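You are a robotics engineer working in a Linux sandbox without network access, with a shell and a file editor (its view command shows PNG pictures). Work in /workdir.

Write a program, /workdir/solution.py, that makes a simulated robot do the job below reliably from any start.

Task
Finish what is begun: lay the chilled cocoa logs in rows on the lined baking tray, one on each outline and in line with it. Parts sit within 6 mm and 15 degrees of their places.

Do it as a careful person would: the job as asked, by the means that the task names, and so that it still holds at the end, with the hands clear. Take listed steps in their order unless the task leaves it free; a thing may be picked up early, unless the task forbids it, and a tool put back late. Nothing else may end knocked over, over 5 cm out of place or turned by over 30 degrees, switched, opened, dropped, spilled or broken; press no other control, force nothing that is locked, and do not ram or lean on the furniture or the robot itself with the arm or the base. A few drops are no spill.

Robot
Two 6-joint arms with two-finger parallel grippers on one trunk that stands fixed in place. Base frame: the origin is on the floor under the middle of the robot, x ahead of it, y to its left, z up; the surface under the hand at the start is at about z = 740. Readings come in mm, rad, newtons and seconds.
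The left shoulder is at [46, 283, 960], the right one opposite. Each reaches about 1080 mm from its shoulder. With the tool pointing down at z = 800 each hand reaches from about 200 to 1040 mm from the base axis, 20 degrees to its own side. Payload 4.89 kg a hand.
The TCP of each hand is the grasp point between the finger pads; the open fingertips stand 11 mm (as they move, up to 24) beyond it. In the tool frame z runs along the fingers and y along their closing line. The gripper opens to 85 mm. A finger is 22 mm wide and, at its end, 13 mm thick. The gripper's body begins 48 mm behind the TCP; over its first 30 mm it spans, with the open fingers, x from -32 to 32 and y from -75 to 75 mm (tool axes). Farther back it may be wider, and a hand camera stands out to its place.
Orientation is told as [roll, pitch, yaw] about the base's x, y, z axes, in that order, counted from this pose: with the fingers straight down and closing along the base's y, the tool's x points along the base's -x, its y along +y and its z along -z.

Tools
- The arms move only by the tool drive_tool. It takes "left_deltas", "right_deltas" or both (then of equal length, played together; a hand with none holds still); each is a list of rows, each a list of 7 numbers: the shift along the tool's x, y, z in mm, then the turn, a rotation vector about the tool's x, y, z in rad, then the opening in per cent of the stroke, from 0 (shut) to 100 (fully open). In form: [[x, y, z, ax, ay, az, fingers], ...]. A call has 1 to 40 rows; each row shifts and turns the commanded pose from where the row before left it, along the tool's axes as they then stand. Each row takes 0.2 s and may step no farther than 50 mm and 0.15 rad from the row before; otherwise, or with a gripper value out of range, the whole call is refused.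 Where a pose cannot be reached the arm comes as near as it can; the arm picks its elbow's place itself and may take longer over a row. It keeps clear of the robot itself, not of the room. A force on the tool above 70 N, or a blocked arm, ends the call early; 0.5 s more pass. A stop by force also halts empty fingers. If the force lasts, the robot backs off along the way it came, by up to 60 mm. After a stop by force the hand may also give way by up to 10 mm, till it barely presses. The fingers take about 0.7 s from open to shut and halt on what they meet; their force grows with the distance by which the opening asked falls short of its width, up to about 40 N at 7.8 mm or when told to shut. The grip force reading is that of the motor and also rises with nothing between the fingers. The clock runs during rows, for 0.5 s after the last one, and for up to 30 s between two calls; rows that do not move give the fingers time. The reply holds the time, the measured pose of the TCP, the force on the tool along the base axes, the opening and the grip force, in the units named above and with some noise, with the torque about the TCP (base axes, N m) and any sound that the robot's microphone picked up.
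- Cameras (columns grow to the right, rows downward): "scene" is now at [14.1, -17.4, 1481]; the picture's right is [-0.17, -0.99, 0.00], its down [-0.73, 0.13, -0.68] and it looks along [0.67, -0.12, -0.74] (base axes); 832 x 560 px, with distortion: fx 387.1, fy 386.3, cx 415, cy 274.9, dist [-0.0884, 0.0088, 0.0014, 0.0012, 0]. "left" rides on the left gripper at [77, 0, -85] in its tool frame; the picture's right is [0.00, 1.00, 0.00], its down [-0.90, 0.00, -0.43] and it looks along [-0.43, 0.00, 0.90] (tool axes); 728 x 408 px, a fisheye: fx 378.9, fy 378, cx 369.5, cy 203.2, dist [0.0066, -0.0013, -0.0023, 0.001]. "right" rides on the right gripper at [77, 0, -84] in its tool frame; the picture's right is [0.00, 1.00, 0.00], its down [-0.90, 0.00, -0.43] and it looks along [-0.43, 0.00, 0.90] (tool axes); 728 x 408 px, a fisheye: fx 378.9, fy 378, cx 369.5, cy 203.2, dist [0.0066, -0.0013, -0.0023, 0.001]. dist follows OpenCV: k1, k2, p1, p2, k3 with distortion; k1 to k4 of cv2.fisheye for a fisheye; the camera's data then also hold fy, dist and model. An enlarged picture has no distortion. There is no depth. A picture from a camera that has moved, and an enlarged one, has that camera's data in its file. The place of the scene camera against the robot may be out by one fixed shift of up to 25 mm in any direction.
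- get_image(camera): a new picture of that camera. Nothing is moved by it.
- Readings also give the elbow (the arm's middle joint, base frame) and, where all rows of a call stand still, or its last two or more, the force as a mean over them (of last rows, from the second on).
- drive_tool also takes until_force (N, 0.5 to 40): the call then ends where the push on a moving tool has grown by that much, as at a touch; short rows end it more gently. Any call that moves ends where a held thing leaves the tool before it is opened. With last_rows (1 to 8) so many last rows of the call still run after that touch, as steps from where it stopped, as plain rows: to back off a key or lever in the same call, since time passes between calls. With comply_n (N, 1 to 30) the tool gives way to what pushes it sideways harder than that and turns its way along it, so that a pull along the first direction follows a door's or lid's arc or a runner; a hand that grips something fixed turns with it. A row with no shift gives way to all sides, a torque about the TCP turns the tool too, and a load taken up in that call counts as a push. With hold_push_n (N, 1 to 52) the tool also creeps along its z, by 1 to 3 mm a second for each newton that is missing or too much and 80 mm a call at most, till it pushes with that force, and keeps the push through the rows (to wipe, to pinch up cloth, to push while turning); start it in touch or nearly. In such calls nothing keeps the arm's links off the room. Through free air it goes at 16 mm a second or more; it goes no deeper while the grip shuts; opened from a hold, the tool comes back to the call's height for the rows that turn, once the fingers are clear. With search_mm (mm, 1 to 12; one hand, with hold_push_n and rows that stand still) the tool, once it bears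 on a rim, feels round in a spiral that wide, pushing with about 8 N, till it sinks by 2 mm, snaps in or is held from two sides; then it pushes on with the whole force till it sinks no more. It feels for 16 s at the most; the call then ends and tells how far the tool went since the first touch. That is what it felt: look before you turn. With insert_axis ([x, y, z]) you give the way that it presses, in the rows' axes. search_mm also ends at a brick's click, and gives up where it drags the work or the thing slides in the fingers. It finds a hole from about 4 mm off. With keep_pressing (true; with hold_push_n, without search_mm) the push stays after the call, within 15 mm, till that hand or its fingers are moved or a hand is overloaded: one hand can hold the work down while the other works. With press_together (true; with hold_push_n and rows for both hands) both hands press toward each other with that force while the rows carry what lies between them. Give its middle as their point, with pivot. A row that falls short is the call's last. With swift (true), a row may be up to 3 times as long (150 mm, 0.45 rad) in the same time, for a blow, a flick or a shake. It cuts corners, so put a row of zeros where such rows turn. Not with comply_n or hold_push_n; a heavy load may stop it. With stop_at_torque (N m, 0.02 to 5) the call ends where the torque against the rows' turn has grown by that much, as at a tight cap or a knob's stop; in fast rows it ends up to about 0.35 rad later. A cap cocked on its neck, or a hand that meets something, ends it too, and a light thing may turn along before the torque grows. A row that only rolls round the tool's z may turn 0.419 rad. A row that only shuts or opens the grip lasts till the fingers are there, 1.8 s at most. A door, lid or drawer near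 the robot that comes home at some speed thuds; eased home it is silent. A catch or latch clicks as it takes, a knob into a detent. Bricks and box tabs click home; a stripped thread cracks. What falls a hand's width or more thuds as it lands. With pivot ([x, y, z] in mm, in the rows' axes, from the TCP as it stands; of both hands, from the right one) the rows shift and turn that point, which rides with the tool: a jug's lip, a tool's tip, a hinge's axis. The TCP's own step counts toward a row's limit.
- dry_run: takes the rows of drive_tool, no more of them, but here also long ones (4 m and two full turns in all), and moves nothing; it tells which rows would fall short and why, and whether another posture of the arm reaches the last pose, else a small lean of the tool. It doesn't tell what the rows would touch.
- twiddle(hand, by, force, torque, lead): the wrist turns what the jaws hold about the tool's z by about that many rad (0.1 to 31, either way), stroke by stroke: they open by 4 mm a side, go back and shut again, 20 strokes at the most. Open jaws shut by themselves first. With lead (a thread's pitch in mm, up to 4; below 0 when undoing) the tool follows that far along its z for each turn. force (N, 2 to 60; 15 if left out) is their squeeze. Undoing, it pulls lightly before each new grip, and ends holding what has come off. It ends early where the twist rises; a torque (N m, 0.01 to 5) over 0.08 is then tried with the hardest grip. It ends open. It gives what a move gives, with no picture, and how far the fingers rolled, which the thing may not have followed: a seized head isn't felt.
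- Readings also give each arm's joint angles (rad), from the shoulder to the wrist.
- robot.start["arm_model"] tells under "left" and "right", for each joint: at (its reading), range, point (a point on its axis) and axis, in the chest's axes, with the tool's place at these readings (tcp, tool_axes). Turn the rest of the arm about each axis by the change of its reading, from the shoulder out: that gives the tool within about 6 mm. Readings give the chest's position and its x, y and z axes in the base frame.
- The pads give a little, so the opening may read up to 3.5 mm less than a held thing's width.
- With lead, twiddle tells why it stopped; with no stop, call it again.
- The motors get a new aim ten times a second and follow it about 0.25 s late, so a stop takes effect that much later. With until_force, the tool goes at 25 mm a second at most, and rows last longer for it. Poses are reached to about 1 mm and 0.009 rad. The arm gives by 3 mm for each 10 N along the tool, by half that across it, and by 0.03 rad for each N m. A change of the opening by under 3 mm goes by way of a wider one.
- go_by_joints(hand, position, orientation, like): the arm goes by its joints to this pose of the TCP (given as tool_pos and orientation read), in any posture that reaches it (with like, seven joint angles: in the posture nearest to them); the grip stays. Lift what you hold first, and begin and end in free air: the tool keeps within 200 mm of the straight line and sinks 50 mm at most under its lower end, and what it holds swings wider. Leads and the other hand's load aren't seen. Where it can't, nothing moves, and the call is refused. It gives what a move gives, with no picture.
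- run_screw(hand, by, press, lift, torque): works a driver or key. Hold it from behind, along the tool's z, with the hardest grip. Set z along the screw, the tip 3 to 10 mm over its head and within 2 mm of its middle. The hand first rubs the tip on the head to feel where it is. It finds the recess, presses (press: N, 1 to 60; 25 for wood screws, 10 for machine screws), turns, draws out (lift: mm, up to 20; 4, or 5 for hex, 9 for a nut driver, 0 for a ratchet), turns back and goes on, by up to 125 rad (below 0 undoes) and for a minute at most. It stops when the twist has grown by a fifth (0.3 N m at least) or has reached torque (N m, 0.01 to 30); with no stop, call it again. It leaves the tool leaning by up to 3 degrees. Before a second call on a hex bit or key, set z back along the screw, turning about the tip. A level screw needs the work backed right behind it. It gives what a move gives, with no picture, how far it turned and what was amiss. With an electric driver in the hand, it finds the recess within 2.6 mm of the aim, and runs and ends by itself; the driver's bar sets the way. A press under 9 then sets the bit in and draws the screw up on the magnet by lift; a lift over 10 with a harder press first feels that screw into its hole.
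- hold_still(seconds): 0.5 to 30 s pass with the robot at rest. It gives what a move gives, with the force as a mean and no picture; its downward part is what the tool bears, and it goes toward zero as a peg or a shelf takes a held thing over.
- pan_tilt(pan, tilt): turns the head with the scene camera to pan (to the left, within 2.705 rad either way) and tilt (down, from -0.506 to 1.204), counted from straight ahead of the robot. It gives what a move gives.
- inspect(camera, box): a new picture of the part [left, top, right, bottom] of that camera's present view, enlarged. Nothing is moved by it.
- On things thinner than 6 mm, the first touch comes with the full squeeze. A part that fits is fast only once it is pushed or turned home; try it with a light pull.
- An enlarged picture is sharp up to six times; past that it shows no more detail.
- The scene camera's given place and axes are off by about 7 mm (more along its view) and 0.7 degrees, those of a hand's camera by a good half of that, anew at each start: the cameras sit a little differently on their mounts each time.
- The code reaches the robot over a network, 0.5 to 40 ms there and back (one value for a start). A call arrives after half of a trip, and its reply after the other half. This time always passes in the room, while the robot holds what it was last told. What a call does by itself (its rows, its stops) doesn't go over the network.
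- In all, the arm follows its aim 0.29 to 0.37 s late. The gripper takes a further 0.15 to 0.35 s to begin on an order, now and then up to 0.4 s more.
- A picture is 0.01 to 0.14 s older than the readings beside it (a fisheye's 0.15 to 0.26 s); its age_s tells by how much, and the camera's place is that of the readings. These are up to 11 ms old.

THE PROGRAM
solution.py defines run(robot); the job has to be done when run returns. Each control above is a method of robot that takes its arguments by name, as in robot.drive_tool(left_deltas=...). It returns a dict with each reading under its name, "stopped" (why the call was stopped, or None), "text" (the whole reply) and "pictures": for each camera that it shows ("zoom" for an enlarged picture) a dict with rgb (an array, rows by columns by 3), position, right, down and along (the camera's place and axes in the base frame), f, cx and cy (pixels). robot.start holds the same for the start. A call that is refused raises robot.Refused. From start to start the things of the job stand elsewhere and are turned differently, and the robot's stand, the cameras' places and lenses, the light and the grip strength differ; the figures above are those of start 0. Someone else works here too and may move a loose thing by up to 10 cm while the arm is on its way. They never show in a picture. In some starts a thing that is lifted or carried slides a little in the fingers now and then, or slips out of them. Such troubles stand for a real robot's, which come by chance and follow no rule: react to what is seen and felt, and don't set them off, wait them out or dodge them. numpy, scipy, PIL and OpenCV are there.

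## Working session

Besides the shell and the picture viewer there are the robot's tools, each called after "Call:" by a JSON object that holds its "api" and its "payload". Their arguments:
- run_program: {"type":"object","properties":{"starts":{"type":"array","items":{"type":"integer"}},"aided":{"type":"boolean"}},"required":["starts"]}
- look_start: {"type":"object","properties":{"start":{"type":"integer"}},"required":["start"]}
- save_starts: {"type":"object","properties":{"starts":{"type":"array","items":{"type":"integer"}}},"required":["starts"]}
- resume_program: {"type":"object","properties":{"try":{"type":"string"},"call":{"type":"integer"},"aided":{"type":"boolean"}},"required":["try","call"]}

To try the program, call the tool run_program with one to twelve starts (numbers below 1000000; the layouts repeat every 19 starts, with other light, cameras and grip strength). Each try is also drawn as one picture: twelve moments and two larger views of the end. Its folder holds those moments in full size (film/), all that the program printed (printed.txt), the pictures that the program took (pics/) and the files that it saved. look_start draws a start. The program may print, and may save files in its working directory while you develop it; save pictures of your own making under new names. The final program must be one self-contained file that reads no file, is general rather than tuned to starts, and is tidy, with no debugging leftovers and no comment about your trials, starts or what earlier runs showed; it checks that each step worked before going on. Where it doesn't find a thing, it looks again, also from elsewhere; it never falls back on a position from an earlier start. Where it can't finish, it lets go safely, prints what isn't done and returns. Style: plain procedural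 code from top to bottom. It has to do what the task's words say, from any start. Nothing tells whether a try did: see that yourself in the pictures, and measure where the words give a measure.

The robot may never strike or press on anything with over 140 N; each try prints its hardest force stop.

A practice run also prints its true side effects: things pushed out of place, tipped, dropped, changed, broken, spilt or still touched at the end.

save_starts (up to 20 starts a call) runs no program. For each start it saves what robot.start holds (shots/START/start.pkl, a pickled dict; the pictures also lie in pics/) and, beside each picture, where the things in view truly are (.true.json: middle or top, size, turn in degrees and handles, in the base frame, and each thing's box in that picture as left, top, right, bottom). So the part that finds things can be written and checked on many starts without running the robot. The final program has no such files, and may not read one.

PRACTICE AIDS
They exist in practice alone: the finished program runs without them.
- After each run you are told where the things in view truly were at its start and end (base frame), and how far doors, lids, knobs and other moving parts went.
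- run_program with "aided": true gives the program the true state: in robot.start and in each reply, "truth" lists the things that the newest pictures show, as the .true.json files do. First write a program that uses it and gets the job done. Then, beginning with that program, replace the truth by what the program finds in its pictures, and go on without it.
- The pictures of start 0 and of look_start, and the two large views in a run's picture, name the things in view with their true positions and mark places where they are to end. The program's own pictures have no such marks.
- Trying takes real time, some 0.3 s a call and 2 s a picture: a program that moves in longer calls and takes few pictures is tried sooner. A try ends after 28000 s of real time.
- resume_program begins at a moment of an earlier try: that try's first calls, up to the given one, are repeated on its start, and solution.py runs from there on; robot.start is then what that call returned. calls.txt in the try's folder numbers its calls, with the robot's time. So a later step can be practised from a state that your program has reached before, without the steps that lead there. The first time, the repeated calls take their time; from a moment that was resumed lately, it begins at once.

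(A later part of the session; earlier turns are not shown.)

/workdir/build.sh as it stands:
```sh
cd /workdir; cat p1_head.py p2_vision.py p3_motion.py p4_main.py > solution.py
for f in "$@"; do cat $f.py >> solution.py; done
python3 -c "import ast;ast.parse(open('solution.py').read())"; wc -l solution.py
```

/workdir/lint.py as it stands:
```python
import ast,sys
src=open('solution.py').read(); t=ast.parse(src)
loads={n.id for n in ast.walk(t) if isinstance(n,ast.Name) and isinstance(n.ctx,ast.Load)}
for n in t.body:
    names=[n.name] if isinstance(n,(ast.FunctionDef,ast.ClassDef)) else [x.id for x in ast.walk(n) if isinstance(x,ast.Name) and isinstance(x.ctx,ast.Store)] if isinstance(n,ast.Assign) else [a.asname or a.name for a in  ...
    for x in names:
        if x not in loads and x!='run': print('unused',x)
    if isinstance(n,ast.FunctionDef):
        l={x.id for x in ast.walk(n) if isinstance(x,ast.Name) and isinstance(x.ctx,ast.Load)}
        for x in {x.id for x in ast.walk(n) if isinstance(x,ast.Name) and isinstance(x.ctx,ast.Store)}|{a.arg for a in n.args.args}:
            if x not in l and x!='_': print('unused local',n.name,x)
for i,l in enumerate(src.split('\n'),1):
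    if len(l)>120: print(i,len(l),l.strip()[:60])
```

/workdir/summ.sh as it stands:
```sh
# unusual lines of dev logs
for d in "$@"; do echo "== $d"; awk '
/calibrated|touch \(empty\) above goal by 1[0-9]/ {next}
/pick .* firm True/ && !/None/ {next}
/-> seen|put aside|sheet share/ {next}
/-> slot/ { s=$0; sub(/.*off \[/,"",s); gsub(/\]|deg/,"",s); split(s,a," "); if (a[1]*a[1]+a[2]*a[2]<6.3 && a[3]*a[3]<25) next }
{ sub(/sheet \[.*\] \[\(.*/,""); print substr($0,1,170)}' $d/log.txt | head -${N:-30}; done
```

Call:
{"api": "run_program", "payload": {"starts": [114,115,116,117,118,119,120,121,122,123,124,125]}}

```text
start 114: the program ran to its end; ended at 488 s after 385 calls; force stops 0; side effects: none; picture: runs/020_start114/film.png
truly, at the start (base frame, mm): chilled cocoa log middle [529.0, 52.0, 751.0], turned -45.0 degrees; chilled cocoa log middle [554.0, 27.0, 751.0], turned -45.0 degrees; chilled cocoa log middle [580.0, 1.0, 751.0], turned -45.0 degrees; chilled cocoa log middle [605.0, -24.0, 751.0], turned -45.0 degrees; chilled cocoa log middle [631.0, -50.0, 751.0], turned -45.0 degrees; chilled cocoa log middle [656.0, -75.0, 751.0], turned -45.0 degrees; chilled cocoa log middle [682.0, -100.0, 751.0], turned -45.0 degrees; chilled cocoa log middle [492.0, 16.0, 751.0], turned -45.0 degrees; chilled cocoa log middle [518.0, -10.0, 751.0], turned -45.0 degrees; chilled cocoa log middle [543.0, -35.0, 751.0], turned -45.0 degrees; chilled cocoa log middle [569.0, -61.0, 751.0], turned -45.0 degrees; chilled cocoa log middle [594.0, -86.0, 751.0], turned -45.0 degrees; chilled cocoa log middle [619.0, -112.0, 751.0], turned -45.0 degrees; chilled cocoa log middle [645.0, -137.0, 751.0], turned -45.0 degrees; chilled cocoa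 log middle [455.0, -21.0, 751.0], turned -45.0 degrees; chilled cocoa log middle [481.0, -47.0, 751.0], turned -45.0 degrees
truly, at the end (base frame, mm): chilled cocoa log middle [529.0, 52.0, 751.0], turned -45.0 degrees; chilled cocoa log middle [554.0, 27.0, 751.0], turned -45.0 degrees; chilled cocoa log middle [580.0, 1.0, 751.0], turned -45.0 degrees; chilled cocoa log middle [605.0, -24.0, 751.0], turned -45.0 degrees; chilled cocoa log middle [631.0, -49.0, 751.0], turned -45.0 degrees; chilled cocoa log middle [656.0, -75.0, 751.0], turned -45.0 degrees; chilled cocoa log middle [682.0, -100.0, 751.0], turned -45.0 degrees; chilled cocoa log middle [492.0, 16.0, 751.0], turned -45.0 degrees; chilled cocoa log middle [518.0, -10.0, 751.0], turned -45.0 degrees; chilled cocoa log middle [543.0, -35.0, 751.0], turned -45.0 degrees; chilled cocoa log middle [569.0, -61.0, 751.0], turned -45.0 degrees; chilled cocoa log middle [594.0, -86.0, 751.0], turned -45.0 degrees; chilled cocoa log middle [619.0, -112.0, 751.0], turned -45.0 degrees; chilled cocoa log middle [645.0, -137.0, 751.0], turned -45.0 degrees; chilled cocoa log middle [455.0, -21.0, 751.0], turned -45.0 degrees; chilled cocoa log middle [481.0, -47.0, 751.0], turned -45.0 degrees
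Done: every outline has its log.

start 115: the program ran to its end; ended at 620 s after 459 calls; force stops 0; side effects: none; picture: runs/020_start115/film.png
truly, at the start (base frame, mm): chilled cocoa log middle [600.0, 123.0, 751.0], turned -45.0 degrees; chilled cocoa log middle [625.0, 98.0, 751.0], turned -45.0 degrees; chilled cocoa log middle [651.0, 72.0, 751.0], turned -45.0 degrees; chilled cocoa log middle [676.0, 47.0, 751.0], turned -45.0 degrees; chilled cocoa log middle [701.0, 21.0, 751.0], turned -45.0 degrees; chilled cocoa log middle [727.0, -4.0, 751.0], turned -45.0 degrees; chilled cocoa log middle [752.0, -30.0, 751.0], turned -45.0 degrees; chilled cocoa log middle [563.0, 86.0, 751.0], turned -45.0 degrees; chilled cocoa log middle [588.0, 61.0, 751.0], turned -45.0 degrees; chilled cocoa log middle [614.0, 35.0, 751.0], turned -45.0 degrees; chilled cocoa log middle [639.0, 10.0, 751.0], turned -45.0 degrees; chilled cocoa log middle [665.0, -16.0, 751.0], turned -45.0 degrees; chilled cocoa log middle [690.0, -41.0, 751.0], turned -45.0 degrees; chilled cocoa log middle [716.0, -66.0, 751.0], turned -45.0 degrees; chilled cocoa log middle [526.0, 49.0, 751.0], turned -45.0 degrees; chilled cocoa log middle [552.0, 24.0, 751.0], turned -45.0 degrees
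truly, at the end (base frame, mm): chilled cocoa log middle [600.0, 123.0, 751.0], turned -45.0 degrees; chilled cocoa log middle [625.0, 98.0, 751.0], turned -45.0 degrees; chilled cocoa log middle [651.0, 72.0, 751.0], turned -45.0 degrees; chilled cocoa log middle [676.0, 47.0, 751.0], turned -45.0 degrees; chilled cocoa log middle [701.0, 21.0, 751.0], turned -45.0 degrees; chilled cocoa log middle [727.0, -4.0, 751.0], turned -45.0 degrees; chilled cocoa log middle [752.0, -30.0, 751.0], turned -45.0 degrees; chilled cocoa log middle [563.0, 86.0, 751.0], turned -45.0 degrees; chilled cocoa log middle [588.0, 61.0, 751.0], turned -45.0 degrees; chilled cocoa log middle [614.0, 35.0, 751.0], turned -45.0 degrees; chilled cocoa log middle [639.0, 10.0, 751.0], turned -45.0 degrees; chilled cocoa log middle [665.0, -16.0, 751.0], turned -45.0 degrees; chilled cocoa log middle [690.0, -41.0, 751.0], turned -45.0 degrees; chilled cocoa log middle [716.0, -66.0, 751.0], turned -45.0 degrees; chilled cocoa log middle [526.0, 50.0, 751.0], turned -45.0 degrees; chilled cocoa log middle [552.0, 24.0, 751.0], turned -45.0 degrees
Done: every outline has its log.

start 116: the program ran to its end; ended at 464 s after 368 calls; force stops 0; side effects: none; picture: runs/020_start116/film.png
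truly, at the start (base frame, mm): chilled cocoa log middle [494.0, 158.0, 751.0], turned -45.0 degrees; chilled cocoa log middle [519.0, 133.0, 751.0], turned -45.0 degrees; chilled cocoa log middle [544.0, 107.0, 751.0], turned -45.0 degrees; chilled cocoa log middle [570.0, 82.0, 751.0], turned -45.0 degrees; chilled cocoa log middle [595.0, 57.0, 751.0], turned -45.0 degrees; chilled cocoa log middle [621.0, 31.0, 751.0], turned -45.0 degrees; chilled cocoa log middle [646.0, 6.0, 751.0], turned -45.0 degrees; chilled cocoa log middle [457.0, 122.0, 751.0], turned -45.0 degrees; chilled cocoa log middle [482.0, 96.0, 751.0], turned -45.0 degrees; chilled cocoa log middle [508.0, 71.0, 751.0], turned -45.0 degrees; chilled cocoa log middle [533.0, 45.0, 751.0], turned -45.0 degrees; chilled cocoa log middle [559.0, 20.0, 751.0], turned -45.0 degrees; chilled cocoa log middle [584.0, -6.0, 751.0], turned -45.0 degrees; chilled cocoa log middle [610.0, -31.0, 751.0], turned -45.0 degrees; chilled cocoa log middle [420.0, 85.0, 751.0], turned -45.0 degrees; chilled cocoa log middle [445.0, 59.0, 751.0], turned -45.0 degrees
truly, at the end (base frame, mm): chilled cocoa log middle [494.0, 158.0, 751.0], turned -45.0 degrees; chilled cocoa log middle [519.0, 133.0, 751.0], turned -45.0 degrees; chilled cocoa log middle [544.0, 107.0, 751.0], turned -45.0 degrees; chilled cocoa log middle [570.0, 82.0, 751.0], turned -45.0 degrees; chilled cocoa log middle [595.0, 57.0, 751.0], turned -45.0 degrees; chilled cocoa log middle [621.0, 31.0, 751.0], turned -45.0 degrees; chilled cocoa log middle [646.0, 6.0, 751.0], turned -45.0 degrees; chilled cocoa log middle [457.0, 122.0, 751.0], turned -45.0 degrees; chilled cocoa log middle [482.0, 96.0, 751.0], turned -45.0 degrees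; chilled cocoa log middle [508.0, 71.0, 751.0], turned -45.0 degrees; chilled cocoa log middle [533.0, 45.0, 751.0], turned -45.0 degrees; chilled cocoa log middle [559.0, 20.0, 751.0], turned -45.0 degrees; chilled cocoa log middle [584.0, -6.0, 751.0], turned -45.0 degrees; chilled cocoa log middle [610.0, -31.0, 751.0], turned -45.0 degrees; chilled cocoa log middle [420.0, 85.0, 751.0], turned -45.0 degrees; chilled cocoa log middle [445.0, 59.0, 751.0], turned -45.0 degrees
Done: every outline has its log.

start 117: the program ran to its end; ended at 500 s after 388 calls; force stops 0; side effects: none; picture: runs/020_start117/film.png
truly, at the start (base frame, mm): chilled cocoa log middle [494.0, 229.0, 751.0], turned -45.0 degrees; chilled cocoa log middle [519.0, 204.0, 751.0], turned -45.0 degrees; chilled cocoa log middle [544.0, 178.0, 751.0], turned -45.0 degrees; chilled cocoa log middle [570.0, 153.0, 751.0], turned -45.0 degrees; chilled cocoa log middle [595.0, 127.0, 751.0], turned -45.0 degrees; chilled cocoa log middle [621.0, 102.0, 751.0], turned -45.0 degrees; chilled cocoa log middle [646.0, 76.0, 751.0], turned -45.0 degrees; chilled cocoa log middle [457.0, 192.0, 751.0], turned -45.0 degrees; chilled cocoa log middle [482.0, 167.0, 751.0], turned -45.0 degrees; chilled cocoa log middle [508.0, 141.0, 751.0], turned -45.0 degrees; chilled cocoa log middle [533.0, 116.0, 751.0], turned -45.0 degrees; chilled cocoa log middle [559.0, 91.0, 751.0], turned -45.0 degrees; chilled cocoa log middle [584.0, 65.0, 751.0], turned -45.0 degrees; chilled cocoa log middle [610.0, 40.0, 751.0], turned -45.0 degrees; chilled cocoa log middle [420.0, 156.0, 751.0], turned -45.0 degrees; chilled cocoa log middle [445.0, 130.0, 751.0], turned -45.0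 degrees
truly, at the end (base frame, mm): chilled cocoa log middle [494.0, 229.0, 751.0], turned -45.0 degrees; chilled cocoa log middle [519.0, 204.0, 751.0], turned -45.0 degrees; chilled cocoa log middle [544.0, 178.0, 751.0], turned -45.0 degrees; chilled cocoa log middle [570.0, 153.0, 751.0], turned -45.0 degrees; chilled cocoa log middle [595.0, 127.0, 751.0], turned -45.0 degrees; chilled cocoa log middle [621.0, 102.0, 751.0], turned -45.0 degrees; chilled cocoa log middle [646.0, 76.0, 751.0], turned -45.0 degrees; chilled cocoa log middle [457.0, 192.0, 751.0], turned -45.0 degrees; chilled cocoa log middle [482.0, 167.0, 751.0], turned -45.0 degrees; chilled cocoa log middle [508.0, 141.0, 751.0], turned -45.0 degrees; chilled cocoa log middle [533.0, 116.0, 751.0], turned -45.0 degrees; chilled cocoa log middle [559.0, 91.0, 751.0], turned -45.0 degrees; chilled cocoa log middle [584.0, 65.0, 751.0], turned -45.0 degrees; chilled cocoa log middle [610.0, 40.0, 751.0], turned -45.0 degrees; chilled cocoa log middle [420.0, 156.0, 751.0], turned -45.0 degrees; chilled cocoa log middle [445.0, 130.0, 751.0], turned -45.0 degrees
Done: every outline has its log.

start 118: the program ran to its end; ended at 481 s after 358 calls; force stops 0; side effects: none; picture: runs/020_start118/film.png
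truly, at the start (base frame, mm): chilled cocoa log middle [564.0, 158.0, 751.0], turned -45.0 degrees; chilled cocoa log middle [590.0, 133.0, 751.0], turned -45.0 degrees; chilled cocoa log middle [615.0, 107.0, 751.0], turned -45.0 degrees; chilled cocoa log middle [641.0, 82.0, 751.0], turned -45.0 degrees; chilled cocoa log middle [666.0, 57.0, 751.0], turned -45.0 degrees; chilled cocoa log middle [692.0, 31.0, 751.0], turned -45.0 degrees; chilled cocoa log middle [717.0, 6.0, 751.0], turned -45.0 degrees; chilled cocoa log middle [528.0, 122.0, 751.0], turned -45.0 degrees; chilled cocoa log middle [553.0, 96.0, 751.0], turned -45.0 degrees; chilled cocoa log middle [578.0, 71.0, 751.0], turned -45.0 degrees; chilled cocoa log middle [604.0, 45.0, 751.0], turned -45.0 degrees; chilled cocoa log middle [629.0, 20.0, 751.0], turned -45.0 degrees; chilled cocoa log middle [655.0, -6.0, 751.0], turned -45.0 degrees; chilled cocoa log middle [680.0, -31.0, 751.0], turned -45.0 degrees; chilled cocoa log middle [491.0, 85.0, 751.0], turned -45.0 degrees; chilled cocoa log middle [516.0, 59.0, 751.0], turned -45.0 degrees
truly, at the end (base frame, mm): chilled cocoa log middle [564.0, 158.0, 751.0], turned -45.0 degrees; chilled cocoa log middle [590.0, 133.0, 751.0], turned -45.0 degrees; chilled cocoa log middle [615.0, 107.0, 751.0], turned -45.0 degrees; chilled cocoa log middle [641.0, 82.0, 751.0], turned -45.0 degrees; chilled cocoa log middle [666.0, 57.0, 751.0], turned -45.0 degrees; chilled cocoa log middle [692.0, 31.0, 751.0], turned -45.0 degrees; chilled cocoa log middle [717.0, 6.0, 751.0], turned -45.0 degrees; chilled cocoa log middle [528.0, 122.0, 751.0], turned -45.0 degrees; chilled cocoa log middle [553.0, 96.0, 751.0], turned -45.0 degrees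; chilled cocoa log middle [578.0, 71.0, 751.0], turned -45.0 degrees; chilled cocoa log middle [604.0, 45.0, 751.0], turned -45.0 degrees; chilled cocoa log middle [629.0, 20.0, 751.0], turned -45.0 degrees; chilled cocoa log middle [655.0, -6.0, 751.0], turned -45.0 degrees; chilled cocoa log middle [680.0, -31.0, 751.0], turned -45.0 degrees; chilled cocoa log middle [491.0, 85.0, 751.0], turned -45.0 degrees; chilled cocoa log middle [516.0, 59.0, 751.0], turned -45.0 degrees
Done: every outline has its log.

start 119: the program ran to its end; ended at 397 s after 306 calls; force stops 0; side effects: none; picture: runs/020_start119/film.png
truly, at the start (base frame, mm): chilled cocoa log middle [564.0, 88.0, 751.0], turned -45.0 degrees; chilled cocoa log middle [590.0, 62.0, 751.0], turned -45.0 degrees; chilled cocoa log middle [615.0, 37.0, 751.0], turned -45.0 degrees; chilled cocoa log middle [641.0, 11.0, 751.0], turned -45.0 degrees; chilled cocoa log middle [666.0, -14.0, 751.0], turned -45.0 degrees; chilled cocoa log middle [692.0, -40.0, 751.0], turned -45.0 degrees; chilled cocoa log middle [717.0, -65.0, 751.0], turned -45.0 degrees; chilled cocoa log middle [528.0, 51.0, 751.0], turned -45.0 degrees; chilled cocoa log middle [553.0, 25.0, 751.0], turned -45.0 degrees; chilled cocoa log middle [578.0, 0.0, 751.0], turned -45.0 degrees; chilled cocoa log middle [604.0, -25.0, 751.0], turned -45.0 degrees; chilled cocoa log middle [629.0, -51.0, 751.0], turned -45.0 degrees; chilled cocoa log middle [655.0, -76.0, 751.0], turned -45.0 degrees; chilled cocoa log middle [680.0, -102.0, 751.0], turned -45.0 degrees; chilled cocoa log middle [491.0, 14.0, 751.0], turned -45.0 degrees; chilled cocoa log middle [516.0, -11.0, 751.0], turned -45.0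 degrees
truly, at the end (base frame, mm): chilled cocoa log middle [564.0, 88.0, 751.0], turned -45.0 degrees; chilled cocoa log middle [590.0, 62.0, 751.0], turned -45.0 degrees; chilled cocoa log middle [615.0, 37.0, 751.0], turned -45.0 degrees; chilled cocoa log middle [641.0, 11.0, 751.0], turned -45.0 degrees; chilled cocoa log middle [666.0, -14.0, 751.0], turned -45.0 degrees; chilled cocoa log middle [692.0, -40.0, 751.0], turned -45.0 degrees; chilled cocoa log middle [717.0, -65.0, 751.0], turned -45.0 degrees; chilled cocoa log middle [528.0, 51.0, 751.0], turned -45.0 degrees; chilled cocoa log middle [553.0, 25.0, 751.0], turned -45.0 degrees; chilled cocoa log middle [578.0, 0.0, 751.0], turned -45.0 degrees; chilled cocoa log middle [604.0, -25.0, 751.0], turned -45.0 degrees; chilled cocoa log middle [629.0, -51.0, 751.0], turned -45.0 degrees; chilled cocoa log middle [655.0, -76.0, 751.0], turned -45.0 degrees; chilled cocoa log middle [680.0, -102.0, 751.0], turned -45.0 degrees; chilled cocoa log middle [491.0, 14.0, 751.0], turned -45.0 degrees; chilled cocoa log middle [516.0, -11.0, 751.0], turned -45.0 degrees
Done: every outline has its log.

start 120: the program ran to its end; ended at 522 s after 403 calls; force stops 0; side effects: none; picture: runs/020_start120/film.png
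truly, at the start (base frame, mm): chilled cocoa log middle [529.0, 123.0, 751.0], turned -45.0 degrees; chilled cocoa log middle [554.0, 98.0, 751.0], turned -45.0 degrees; chilled cocoa log middle [580.0, 72.0, 751.0], turned -45.0 degrees; chilled cocoa log middle [605.0, 47.0, 751.0], turned -45.0 degrees; chilled cocoa log middle [631.0, 21.0, 751.0], turned -45.0 degrees; chilled cocoa log middle [656.0, -4.0, 751.0], turned -45.0 degrees; chilled cocoa log middle [682.0, -30.0, 751.0], turned -45.0 degrees; chilled cocoa log middle [492.0, 86.0, 751.0], turned -45.0 degrees; chilled cocoa log middle [518.0, 61.0, 751.0], turned -45.0 degrees; chilled cocoa log middle [543.0, 35.0, 751.0], turned -45.0 degrees; chilled cocoa log middle [569.0, 10.0, 751.0], turned -45.0 degrees; chilled cocoa log middle [594.0, -16.0, 751.0], turned -45.0 degrees; chilled cocoa log middle [619.0, -41.0, 751.0], turned -45.0 degrees; chilled cocoa log middle [645.0, -66.0, 751.0], turned -45.0 degrees; chilled cocoa log middle [455.0, 49.0, 751.0], turned -45.0 degrees; chilled cocoa log middle [481.0, 24.0, 751.0], turned -45.0 degrees
truly, at the end (base frame, mm): chilled cocoa log middle [529.0, 123.0, 751.0], turned -45.0 degrees; chilled cocoa log middle [554.0, 98.0, 751.0], turned -45.0 degrees; chilled cocoa log middle [580.0, 72.0, 751.0], turned -45.0 degrees; chilled cocoa log middle [605.0, 47.0, 751.0], turned -45.0 degrees; chilled cocoa log middle [631.0, 21.0, 751.0], turned -45.0 degrees; chilled cocoa log middle [656.0, -4.0, 751.0], turned -45.0 degrees; chilled cocoa log middle [682.0, -30.0, 751.0], turned -45.0 degrees; chilled cocoa log middle [492.0, 86.0, 751.0], turned -45.0 degrees; chilled cocoa log middle [518.0, 61.0, 751.0], turned -45.0 degrees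; chilled cocoa log middle [543.0, 35.0, 751.0], turned -45.0 degrees; chilled cocoa log middle [569.0, 10.0, 751.0], turned -45.0 degrees; chilled cocoa log middle [594.0, -16.0, 751.0], turned -45.0 degrees; chilled cocoa log middle [619.0, -41.0, 751.0], turned -45.0 degrees; chilled cocoa log middle [645.0, -66.0, 751.0], turned -45.0 degrees; chilled cocoa log middle [455.0, 50.0, 751.0], turned -45.0 degrees; chilled cocoa log middle [481.0, 24.0, 751.0], turned -45.0 degrees
Done: every outline has its log.

start 121: the program ran to its end; ended at 472 s after 384 calls; force stops 0; side effects: none; picture: runs/020_start121/film.png
truly, at the start (base frame, mm): chilled cocoa log middle [529.0, 194.0, 751.0], turned -45.0 degrees; chilled cocoa log middle [554.0, 168.0, 751.0], turned -45.0 degrees; chilled cocoa log middle [580.0, 143.0, 751.0], turned -45.0 degrees; chilled cocoa log middle [605.0, 117.0, 751.0], turned -45.0 degrees; chilled cocoa log middle [631.0, 92.0, 751.0], turned -45.0 degrees; chilled cocoa log middle [656.0, 66.0, 751.0], turned -45.0 degrees; chilled cocoa log middle [682.0, 41.0, 751.0], turned -45.0 degrees; chilled cocoa log middle [492.0, 157.0, 751.0], turned -45.0 degrees; chilled cocoa log middle [518.0, 132.0, 751.0], turned -45.0 degrees; chilled cocoa log middle [543.0, 106.0, 751.0], turned -45.0 degrees; chilled cocoa log middle [569.0, 81.0, 751.0], turned -45.0 degrees; chilled cocoa log middle [594.0, 55.0, 751.0], turned -45.0 degrees; chilled cocoa log middle [619.0, 30.0, 751.0], turned -45.0 degrees; chilled cocoa log middle [645.0, 4.0, 751.0], turned -45.0 degrees; chilled cocoa log middle [455.0, 120.0, 751.0], turned -45.0 degrees; chilled cocoa log middle [481.0, 95.0, 751.0], turned -45.0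 degrees
truly, at the end (base frame, mm): chilled cocoa log middle [529.0, 194.0, 751.0], turned -45.0 degrees; chilled cocoa log middle [554.0, 168.0, 751.0], turned -45.0 degrees; chilled cocoa log middle [580.0, 143.0, 751.0], turned -45.0 degrees; chilled cocoa log middle [605.0, 117.0, 751.0], turned -45.0 degrees; chilled cocoa log middle [631.0, 92.0, 751.0], turned -45.0 degrees; chilled cocoa log middle [656.0, 66.0, 751.0], turned -45.0 degrees; chilled cocoa log middle [682.0, 41.0, 751.0], turned -45.0 degrees; chilled cocoa log middle [492.0, 157.0, 751.0], turned -45.0 degrees; chilled cocoa log middle [518.0, 132.0, 751.0], turned -45.0 degrees; chilled cocoa log middle [543.0, 106.0, 751.0], turned -45.0 degrees; chilled cocoa log middle [569.0, 81.0, 751.0], turned -45.0 degrees; chilled cocoa log middle [594.0, 55.0, 751.0], turned -45.0 degrees; chilled cocoa log middle [619.0, 30.0, 751.0], turned -45.0 degrees; chilled cocoa log middle [645.0, 4.0, 751.0], turned -45.0 degrees; chilled cocoa log middle [455.0, 120.0, 751.0], turned -45.0 degrees; chilled cocoa log middle [481.0, 95.0, 751.0], turned -45.0 degrees
Done: every outline has its log.

start 122: the program ran to its end; ended at 436 s after 346 calls; force stops 0; side effects: none; picture: runs/020_start122/film.png
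truly, at the start (base frame, mm): chilled cocoa log middle [458.0, 194.0, 751.0], turned -45.0 degrees; chilled cocoa log middle [484.0, 168.0, 751.0], turned -45.0 degrees; chilled cocoa log middle [509.0, 143.0, 751.0], turned -45.0 degrees; chilled cocoa log middle [535.0, 117.0, 751.0], turned -45.0 degrees; chilled cocoa log middle [560.0, 92.0, 751.0], turned -45.0 degrees; chilled cocoa log middle [585.0, 66.0, 751.0], turned -45.0 degrees; chilled cocoa log middle [611.0, 41.0, 751.0], turned -45.0 degrees; chilled cocoa log middle [421.0, 157.0, 751.0], turned -45.0 degrees; chilled cocoa log middle [447.0, 132.0, 751.0], turned -45.0 degrees; chilled cocoa log middle [472.0, 106.0, 751.0], turned -45.0 degrees; chilled cocoa log middle [498.0, 81.0, 751.0], turned -45.0 degrees; chilled cocoa log middle [523.0, 55.0, 751.0], turned -45.0 degrees; chilled cocoa log middle [549.0, 30.0, 751.0], turned -45.0 degrees; chilled cocoa log middle [574.0, 4.0, 751.0], turned -45.0 degrees; chilled cocoa log middle [385.0, 120.0, 751.0], turned -45.0 degrees; chilled cocoa log middle [410.0, 95.0, 751.0], turned -45.0 degrees
truly, at the end (base frame, mm): chilled cocoa log middle [458.0, 194.0, 751.0], turned -45.0 degrees; chilled cocoa log middle [484.0, 168.0, 751.0], turned -45.0 degrees; chilled cocoa log middle [509.0, 143.0, 751.0], turned -45.0 degrees; chilled cocoa log middle [535.0, 117.0, 751.0], turned -45.0 degrees; chilled cocoa log middle [560.0, 92.0, 751.0], turned -45.0 degrees; chilled cocoa log middle [586.0, 66.0, 751.0], turned -45.0 degrees; chilled cocoa log middle [611.0, 41.0, 751.0], turned -45.0 degrees; chilled cocoa log middle [421.0, 157.0, 751.0], turned -45.0 degrees; chilled cocoa log middle [447.0, 132.0, 751.0], turned -45.0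 degrees; chilled cocoa log middle [472.0, 106.0, 751.0], turned -45.0 degrees; chilled cocoa log middle [498.0, 81.0, 751.0], turned -45.0 degrees; chilled cocoa log middle [523.0, 55.0, 751.0], turned -45.0 degrees; chilled cocoa log middle [549.0, 30.0, 751.0], turned -45.0 degrees; chilled cocoa log middle [574.0, 4.0, 751.0], turned -45.0 degrees; chilled cocoa log middle [385.0, 120.0, 751.0], turned -45.0 degrees; chilled cocoa log middle [410.0, 95.0, 751.0], turned -45.0 degrees
Done: every outline has its log.

start 123: the program ran to its end; ended at 449 s after 339 calls; force stops 0; side effects: none; picture: runs/020_start123/film.png
truly, at the start (base frame, mm): chilled cocoa log middle [564.0, 229.0, 751.0], turned -45.0 degrees; chilled cocoa log middle [590.0, 204.0, 751.0], turned -45.0 degrees; chilled cocoa log middle [615.0, 178.0, 751.0], turned -45.0 degrees; chilled cocoa log middle [641.0, 153.0, 751.0], turned -45.0 degrees; chilled cocoa log middle [666.0, 127.0, 751.0], turned -45.0 degrees; chilled cocoa log middle [692.0, 102.0, 751.0], turned -45.0 degrees; chilled cocoa log middle [717.0, 76.0, 751.0], turned -45.0 degrees; chilled cocoa log middle [528.0, 192.0, 751.0], turned -45.0 degrees; chilled cocoa log middle [553.0, 167.0, 751.0], turned -45.0 degrees; chilled cocoa log middle [578.0, 141.0, 751.0], turned -45.0 degrees; chilled cocoa log middle [604.0, 116.0, 751.0], turned -45.0 degrees; chilled cocoa log middle [629.0, 91.0, 751.0], turned -45.0 degrees; chilled cocoa log middle [655.0, 65.0, 751.0], turned -45.0 degrees; chilled cocoa log middle [680.0, 40.0, 751.0], turned -45.0 degrees; chilled cocoa log middle [491.0, 156.0, 751.0], turned -45.0 degrees; chilled cocoa log middle [516.0, 130.0, 751.0],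 turned -45.0 degrees
truly, at the end (base frame, mm): chilled cocoa log middle [564.0, 229.0, 751.0], turned -45.0 degrees; chilled cocoa log middle [590.0, 204.0, 751.0], turned -45.0 degrees; chilled cocoa log middle [615.0, 178.0, 751.0], turned -45.0 degrees; chilled cocoa log middle [641.0, 153.0, 751.0], turned -45.0 degrees; chilled cocoa log middle [666.0, 127.0, 751.0], turned -45.0 degrees; chilled cocoa log middle [692.0, 102.0, 751.0], turned -45.0 degrees; chilled cocoa log middle [717.0, 76.0, 751.0], turned -45.0 degrees; chilled cocoa log middle [528.0, 192.0, 751.0], turned -45.0 degrees; chilled cocoa log middle [553.0, 167.0, 751.0], turned -45.0 degrees; chilled cocoa log middle [578.0, 141.0, 751.0], turned -45.0 degrees; chilled cocoa log middle [604.0, 116.0, 751.0], turned -45.0 degrees; chilled cocoa log middle [629.0, 91.0, 751.0], turned -45.0 degrees; chilled cocoa log middle [655.0, 65.0, 751.0], turned -45.0 degrees; chilled cocoa log middle [680.0, 40.0, 751.0], turned -45.0 degrees; chilled cocoa log middle [491.0, 156.0, 751.0], turned -45.0 degrees; chilled cocoa log middle [516.0, 130.0, 751.0], turned -45.0 degrees
Done: every outline has its log.

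start 124: the program ran to its end; ended at 522 s after 409 calls; force stops 0; side effects: none; picture: runs/020_start124/film.png
truly, at the start (base frame, mm): chilled cocoa log middle [461.0, 163.0, 751.0], turned -90.0 degrees; chilled cocoa log middle [461.0, 127.0, 751.0], turned -90.0 degrees; chilled cocoa log middle [461.0, 91.0, 751.0], turned -90.0 degrees; chilled cocoa log middle [461.0, 55.0, 751.0], turned -90.0 degrees; chilled cocoa log middle [461.0, 19.0, 751.0], turned -90.0 degrees; chilled cocoa log middle [461.0, -17.0, 751.0], turned -90.0 degrees; chilled cocoa log middle [461.0, -53.0, 751.0], turned -90.0 degrees; chilled cocoa log middle [409.0, 163.0, 751.0], turned -90.0 degrees; chilled cocoa log middle [409.0, 127.0, 751.0], turned -90.0 degrees; chilled cocoa log middle [409.0, 91.0, 751.0], turned -90.0 degrees; chilled cocoa log middle [409.0, 55.0, 751.0], turned -90.0 degrees; chilled cocoa log middle [409.0, 19.0, 751.0], turned -90.0 degrees; chilled cocoa log middle [409.0, -17.0, 751.0], turned -90.0 degrees; chilled cocoa log middle [409.0, -53.0, 751.0], turned -90.0 degrees; chilled cocoa log middle [357.0, 163.0, 751.0], turned -90.0 degrees; chilled cocoa log middle [357.0, 127.0, 751.0], turned -90.0 degrees
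truly, at the end (base frame, mm): chilled cocoa log middle [461.0, 163.0, 751.0], turned -90.0 degrees; chilled cocoa log middle [461.0, 127.0, 751.0], turned -90.0 degrees; chilled cocoa log middle [461.0, 91.0, 751.0], turned -90.0 degrees; chilled cocoa log middle [461.0, 55.0, 751.0], turned -90.0 degrees; chilled cocoa log middle [461.0, 19.0, 751.0], turned -90.0 degrees; chilled cocoa log middle [461.0, -17.0, 751.0], turned -90.0 degrees; chilled cocoa log middle [461.0, -53.0, 751.0], turned -90.0 degrees; chilled cocoa log middle [409.0, 163.0, 751.0], turned -90.0 degrees; chilled cocoa log middle [409.0, 127.0, 751.0], turned -90.0 degrees; chilled cocoa log middle [409.0, 91.0, 751.0], turned -90.0 degrees; chilled cocoa log middle [409.0, 55.0, 751.0], turned -90.0 degrees; chilled cocoa log middle [409.0, 19.0, 751.0], turned -90.0 degrees; chilled cocoa log middle [409.0, -17.0, 751.0], turned -90.0 degrees; chilled cocoa log middle [409.0, -53.0, 751.0], turned -90.0 degrees; chilled cocoa log middle [357.0, 163.0, 751.0], turned -90.0 degrees; chilled cocoa log middle [357.0, 127.0, 751.0], turned -90.0 degrees
Done: every outline has its log.

start 125: the program ran to its end; ended at 542 s after 411 calls; force stops 0; side effects: none; picture: runs/020_start125/film.png
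truly, at the start (base frame, mm): chilled cocoa log middle [564.0, 158.0, 751.0], turned -45.0 degrees; chilled cocoa log middle [590.0, 133.0, 751.0], turned -45.0 degrees; chilled cocoa log middle [615.0, 107.0, 751.0], turned -45.0 degrees; chilled cocoa log middle [641.0, 82.0, 751.0], turned -45.0 degrees; chilled cocoa log middle [666.0, 57.0, 751.0], turned -45.0 degrees; chilled cocoa log middle [692.0, 31.0, 751.0], turned -45.0 degrees; chilled cocoa log middle [717.0, 6.0, 751.0], turned -45.0 degrees; chilled cocoa log middle [528.0, 122.0, 751.0], turned -45.0 degrees; chilled cocoa log middle [553.0, 96.0, 751.0], turned -45.0 degrees; chilled cocoa log middle [578.0, 71.0, 751.0], turned -45.0 degrees; chilled cocoa log middle [604.0, 45.0, 751.0], turned -45.0 degrees; chilled cocoa log middle [629.0, 20.0, 751.0], turned -45.0 degrees; chilled cocoa log middle [655.0, -6.0, 751.0], turned -45.0 degrees; chilled cocoa log middle [680.0, -31.0, 751.0], turned -45.0 degrees; chilled cocoa log middle [491.0, 85.0, 751.0], turned -45.0 degrees; chilled cocoa log middle [516.0, 59.0, 751.0], turned -45.0 degrees
truly, at the end (base frame, mm): chilled cocoa log middle [564.0, 158.0, 751.0], turned -45.0 degrees; chilled cocoa log middle [590.0, 133.0, 751.0], turned -45.0 degrees; chilled cocoa log middle [615.0, 107.0, 751.0], turned -45.0 degrees; chilled cocoa log middle [641.0, 82.0, 751.0], turned -45.0 degrees; chilled cocoa log middle [666.0, 57.0, 751.0], turned -45.0 degrees; chilled cocoa log middle [692.0, 31.0, 751.0], turned -45.0 degrees; chilled cocoa log middle [717.0, 6.0, 751.0], turned -45.0 degrees; chilled cocoa log middle [528.0, 122.0, 751.0], turned -45.0 degrees; chilled cocoa log middle [553.0, 96.0, 751.0], turned -45.0 degrees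; chilled cocoa log middle [578.0, 71.0, 751.0], turned -45.0 degrees; chilled cocoa log middle [604.0, 45.0, 751.0], turned -45.0 degrees; chilled cocoa log middle [629.0, 20.0, 751.0], turned -45.0 degrees; chilled cocoa log middle [655.0, -6.0, 751.0], turned -45.0 degrees; chilled cocoa log middle [680.0, -31.0, 751.0], turned -45.0 degrees; chilled cocoa log middle [491.0, 85.0, 751.0], turned -45.0 degrees; chilled cocoa log middle [516.0, 59.0, 751.0], turned -45.0 degrees
Done: every outline has its log.
```

```bash
cd /workdir; N=200 sh summ.sh runs/020_start* | grep -v "low liner\|unreachable" | awk '/pick/ && !/FAILED/ { if ($(NF-1) > 14.5) next } {print}' | cut -c1-130
cat > ends.py <<'EOF'
# montage of each try's last hand-camera picture (the whole tray), unmarked
import sys,glob,os,cv2,numpy as np
ims=[]
for d in sys.argv[1:]:
    f=sorted(glob.glob(d+'/pics/*_zoom.png'),key=lambda f:int(os.path.basename(f).split('_')[0]))[-1]
    im=cv2.resize(cv2.imread(f)[20:560,70:660],(400,366),interpolation=cv2.INTER_AREA)
    cv2.putText(im,d.split('start')[1],(4,22),0,0.8,(0,255,255),2); ims.append(im)
while len(ims)%4: ims.append(ims[0]*0)
cv2.imwrite('/tmp/a.png',np.vstack([np.hstack(ims[i:i+4]) for i in range(0,len(ims),4)]))
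EOF
python3 ends.py runs/020_start*
```

```text
== runs/020_start114
[61s] survey pic 12 logs 28 open 12 
[273s] pick [326.9 143.2] pic 33 cost 9.4 shift 0 w 16 play 5 tip 8.5 firm False yaw 1.81  held 13.2 7.6
END [488s] open [] logs 28 worst 2.0 3.4 real 393 pics 55
== runs/020_start115
[62s] survey pic 12 logs 28 open 12 
[107s] pick [203.7  91.5] pic 16 cost 9.4 shift 0 w 16 play 5 tip 8.8 firm False yaw 0.92  held 12.7 6.6
END [620s] open [] logs 28 worst 1.7 2.2 real 461 pics 65
== runs/020_start116
[49s] survey pic 10 logs 28 open 12 
[96s]   !! drive short stopped in row 3 (right hand): the held thing left the tool; the commanded pose is now the measured one goa
[96s] pick [209.9  47.5] pic 14 cost 7.7 shift 8 w 24 play 5 tip 4.0 firm False yaw -0.58 FAILED None held 16.1 5.1
[280s] pick [293.1 138.5] pic 34 cost 9.4 shift 0 w 16 play 5 tip 9.2 firm False yaw -0.29  held 13.5 7.3
END [464s] open [] logs 28 worst 1.5 3.2 real 372 pics 53
== runs/020_start117
[32s]   touch (empty) above goal by 20.7
[57s] survey pic 12 logs 28 open 12 
END [500s] open [] logs 28 worst 2.5 2.1 real 398 pics 55
== runs/020_start118
[57s] survey pic 12 logs 28 open 12 
END [481s] open [] logs 28 worst 2.6 3.3 real 382 pics 53
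== runs/020_start119
[49s] survey pic 9 logs 28 open 12 
END [397s] open [] logs 28 worst 1.1 1.1 real 314 pics 48
== runs/020_start120
[63s] survey pic 13 logs 28 open 12 
[199s]     -> slot 19 off [0.1 3.9] -1.2deg pic 27 logs 28 open 9
END [522s] open [] logs 28 worst 1.7 2.1 real 402 pics 59
== runs/020_start121
[46s] survey pic 9 logs 28 open 12 
[274s]     -> slot 22 off [ 0.2 -5. ] 0.0deg pic 32 logs 28 open 6
END [472s] open [] logs 28 worst 1.8 2.2 real 365 pics 53
== runs/020_start122
[46s] survey pic 9 logs 28 open 12 
END [436s] open [] logs 28 worst 1.8 3.3 real 351 pics 50
== runs/020_start123
[45s] survey pic 9 logs 28 open 12 
[273s] pick [374.6 -12.4] pic 33 cost 9.6 shift 0 w 16 play 5 tip 8.8 firm False yaw 0.35  held 13.1 6.7
END [449s] open [] logs 28 worst 1.2 2.3 real 347 pics 52
== runs/020_start124
[69s] survey pic 15 logs 28 open 12 
[154s]     -> slot 18 off [-2.3 -1.5] -2.2deg pic 24 logs 28 open 9
[165s] pick [209.7 131.1] pic 25 cost 9.4 shift 0 w 16 play 5 tip 8.5 firm False yaw 0.80  held 13.0 8.4
END [522s] open [] logs 28 worst 2.8 3.4 real 400 pics 60
== runs/020_start125
[51s] survey pic 10 logs 28 open 12 
END [542s] open [] logs 28 worst 1.6 1.2 real 404 pics 55
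```

View /tmp/a.png

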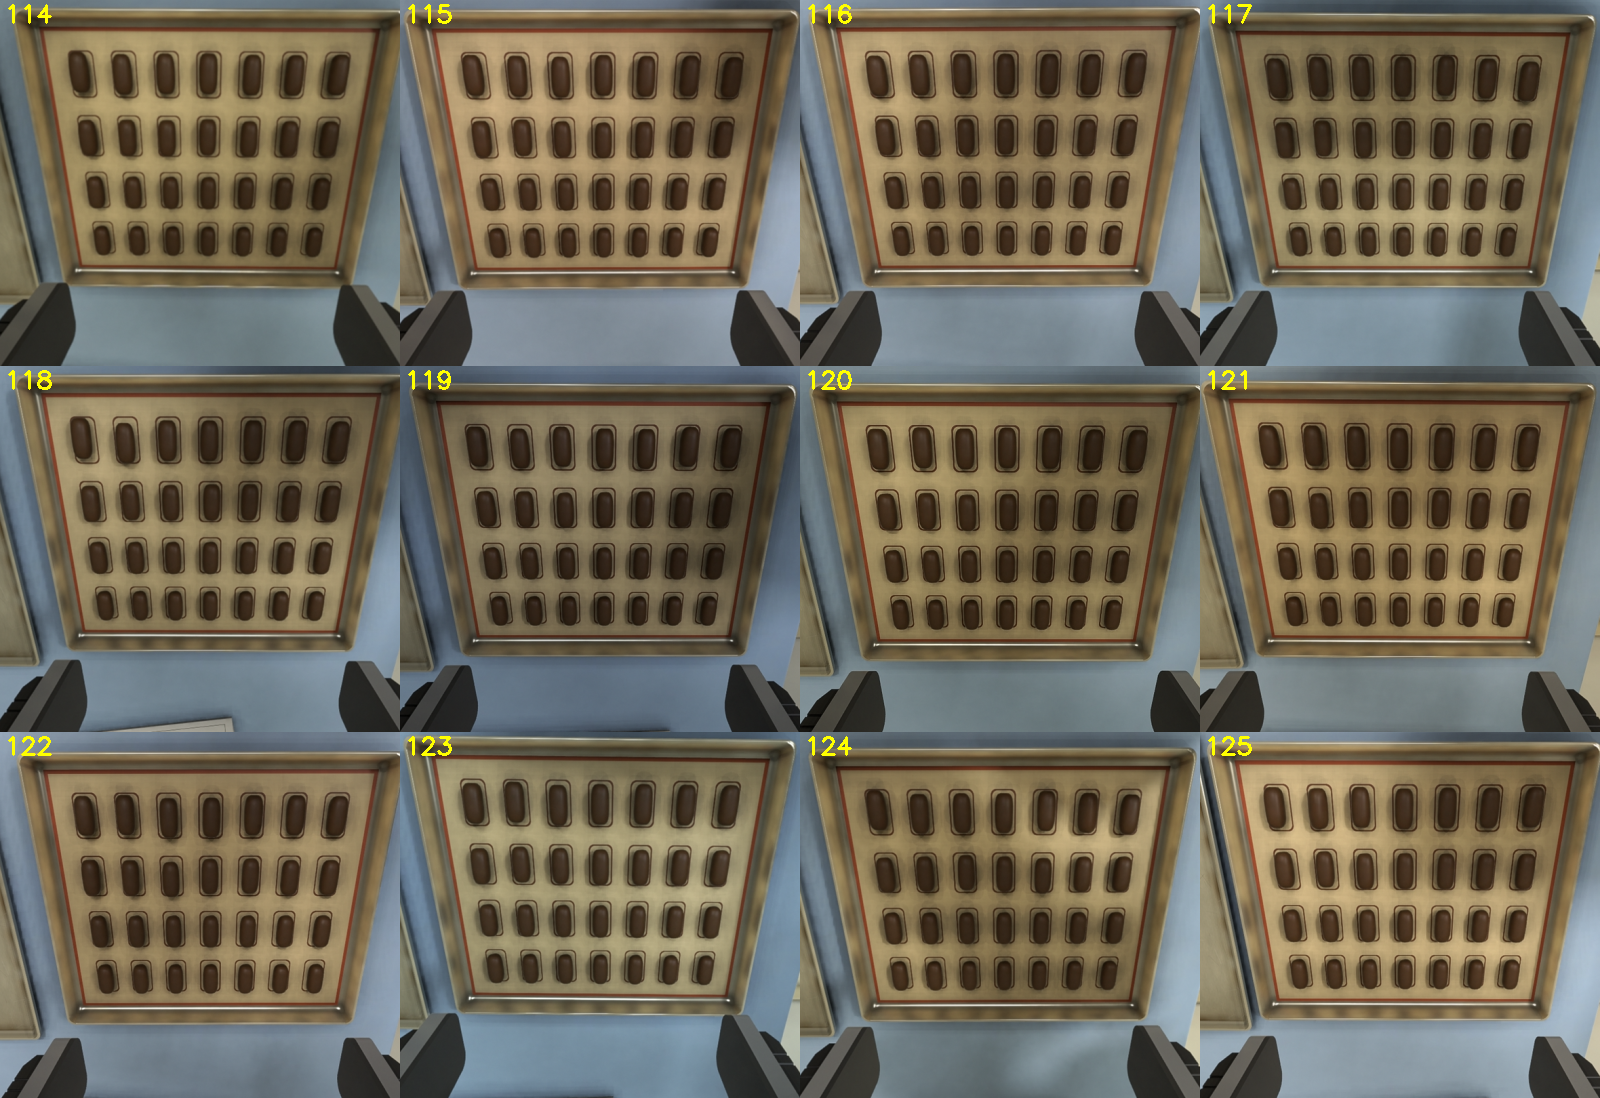

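```bash
cd /workdir && sh build.sh && python3 lint.py && grep -n "_F\b\|pickle\|open(\|print(" solution.py | cut -c1-140; cp solution.py bak/final_candidate.py; md5sum solution.py
```

```text
1257 solution.py
1239:        print("Not done: the baking tray was not found, so no log was laid.")
1250:            print("Done: every outline has its log.")
1253:            print(f"The {arm.hand} arm gives up: {reason}.")
1257:    print("Not done. Outlines without a well laid log (row, place):", unfilled)
a88193541c461a1c280849484b94a275  solution.py
```

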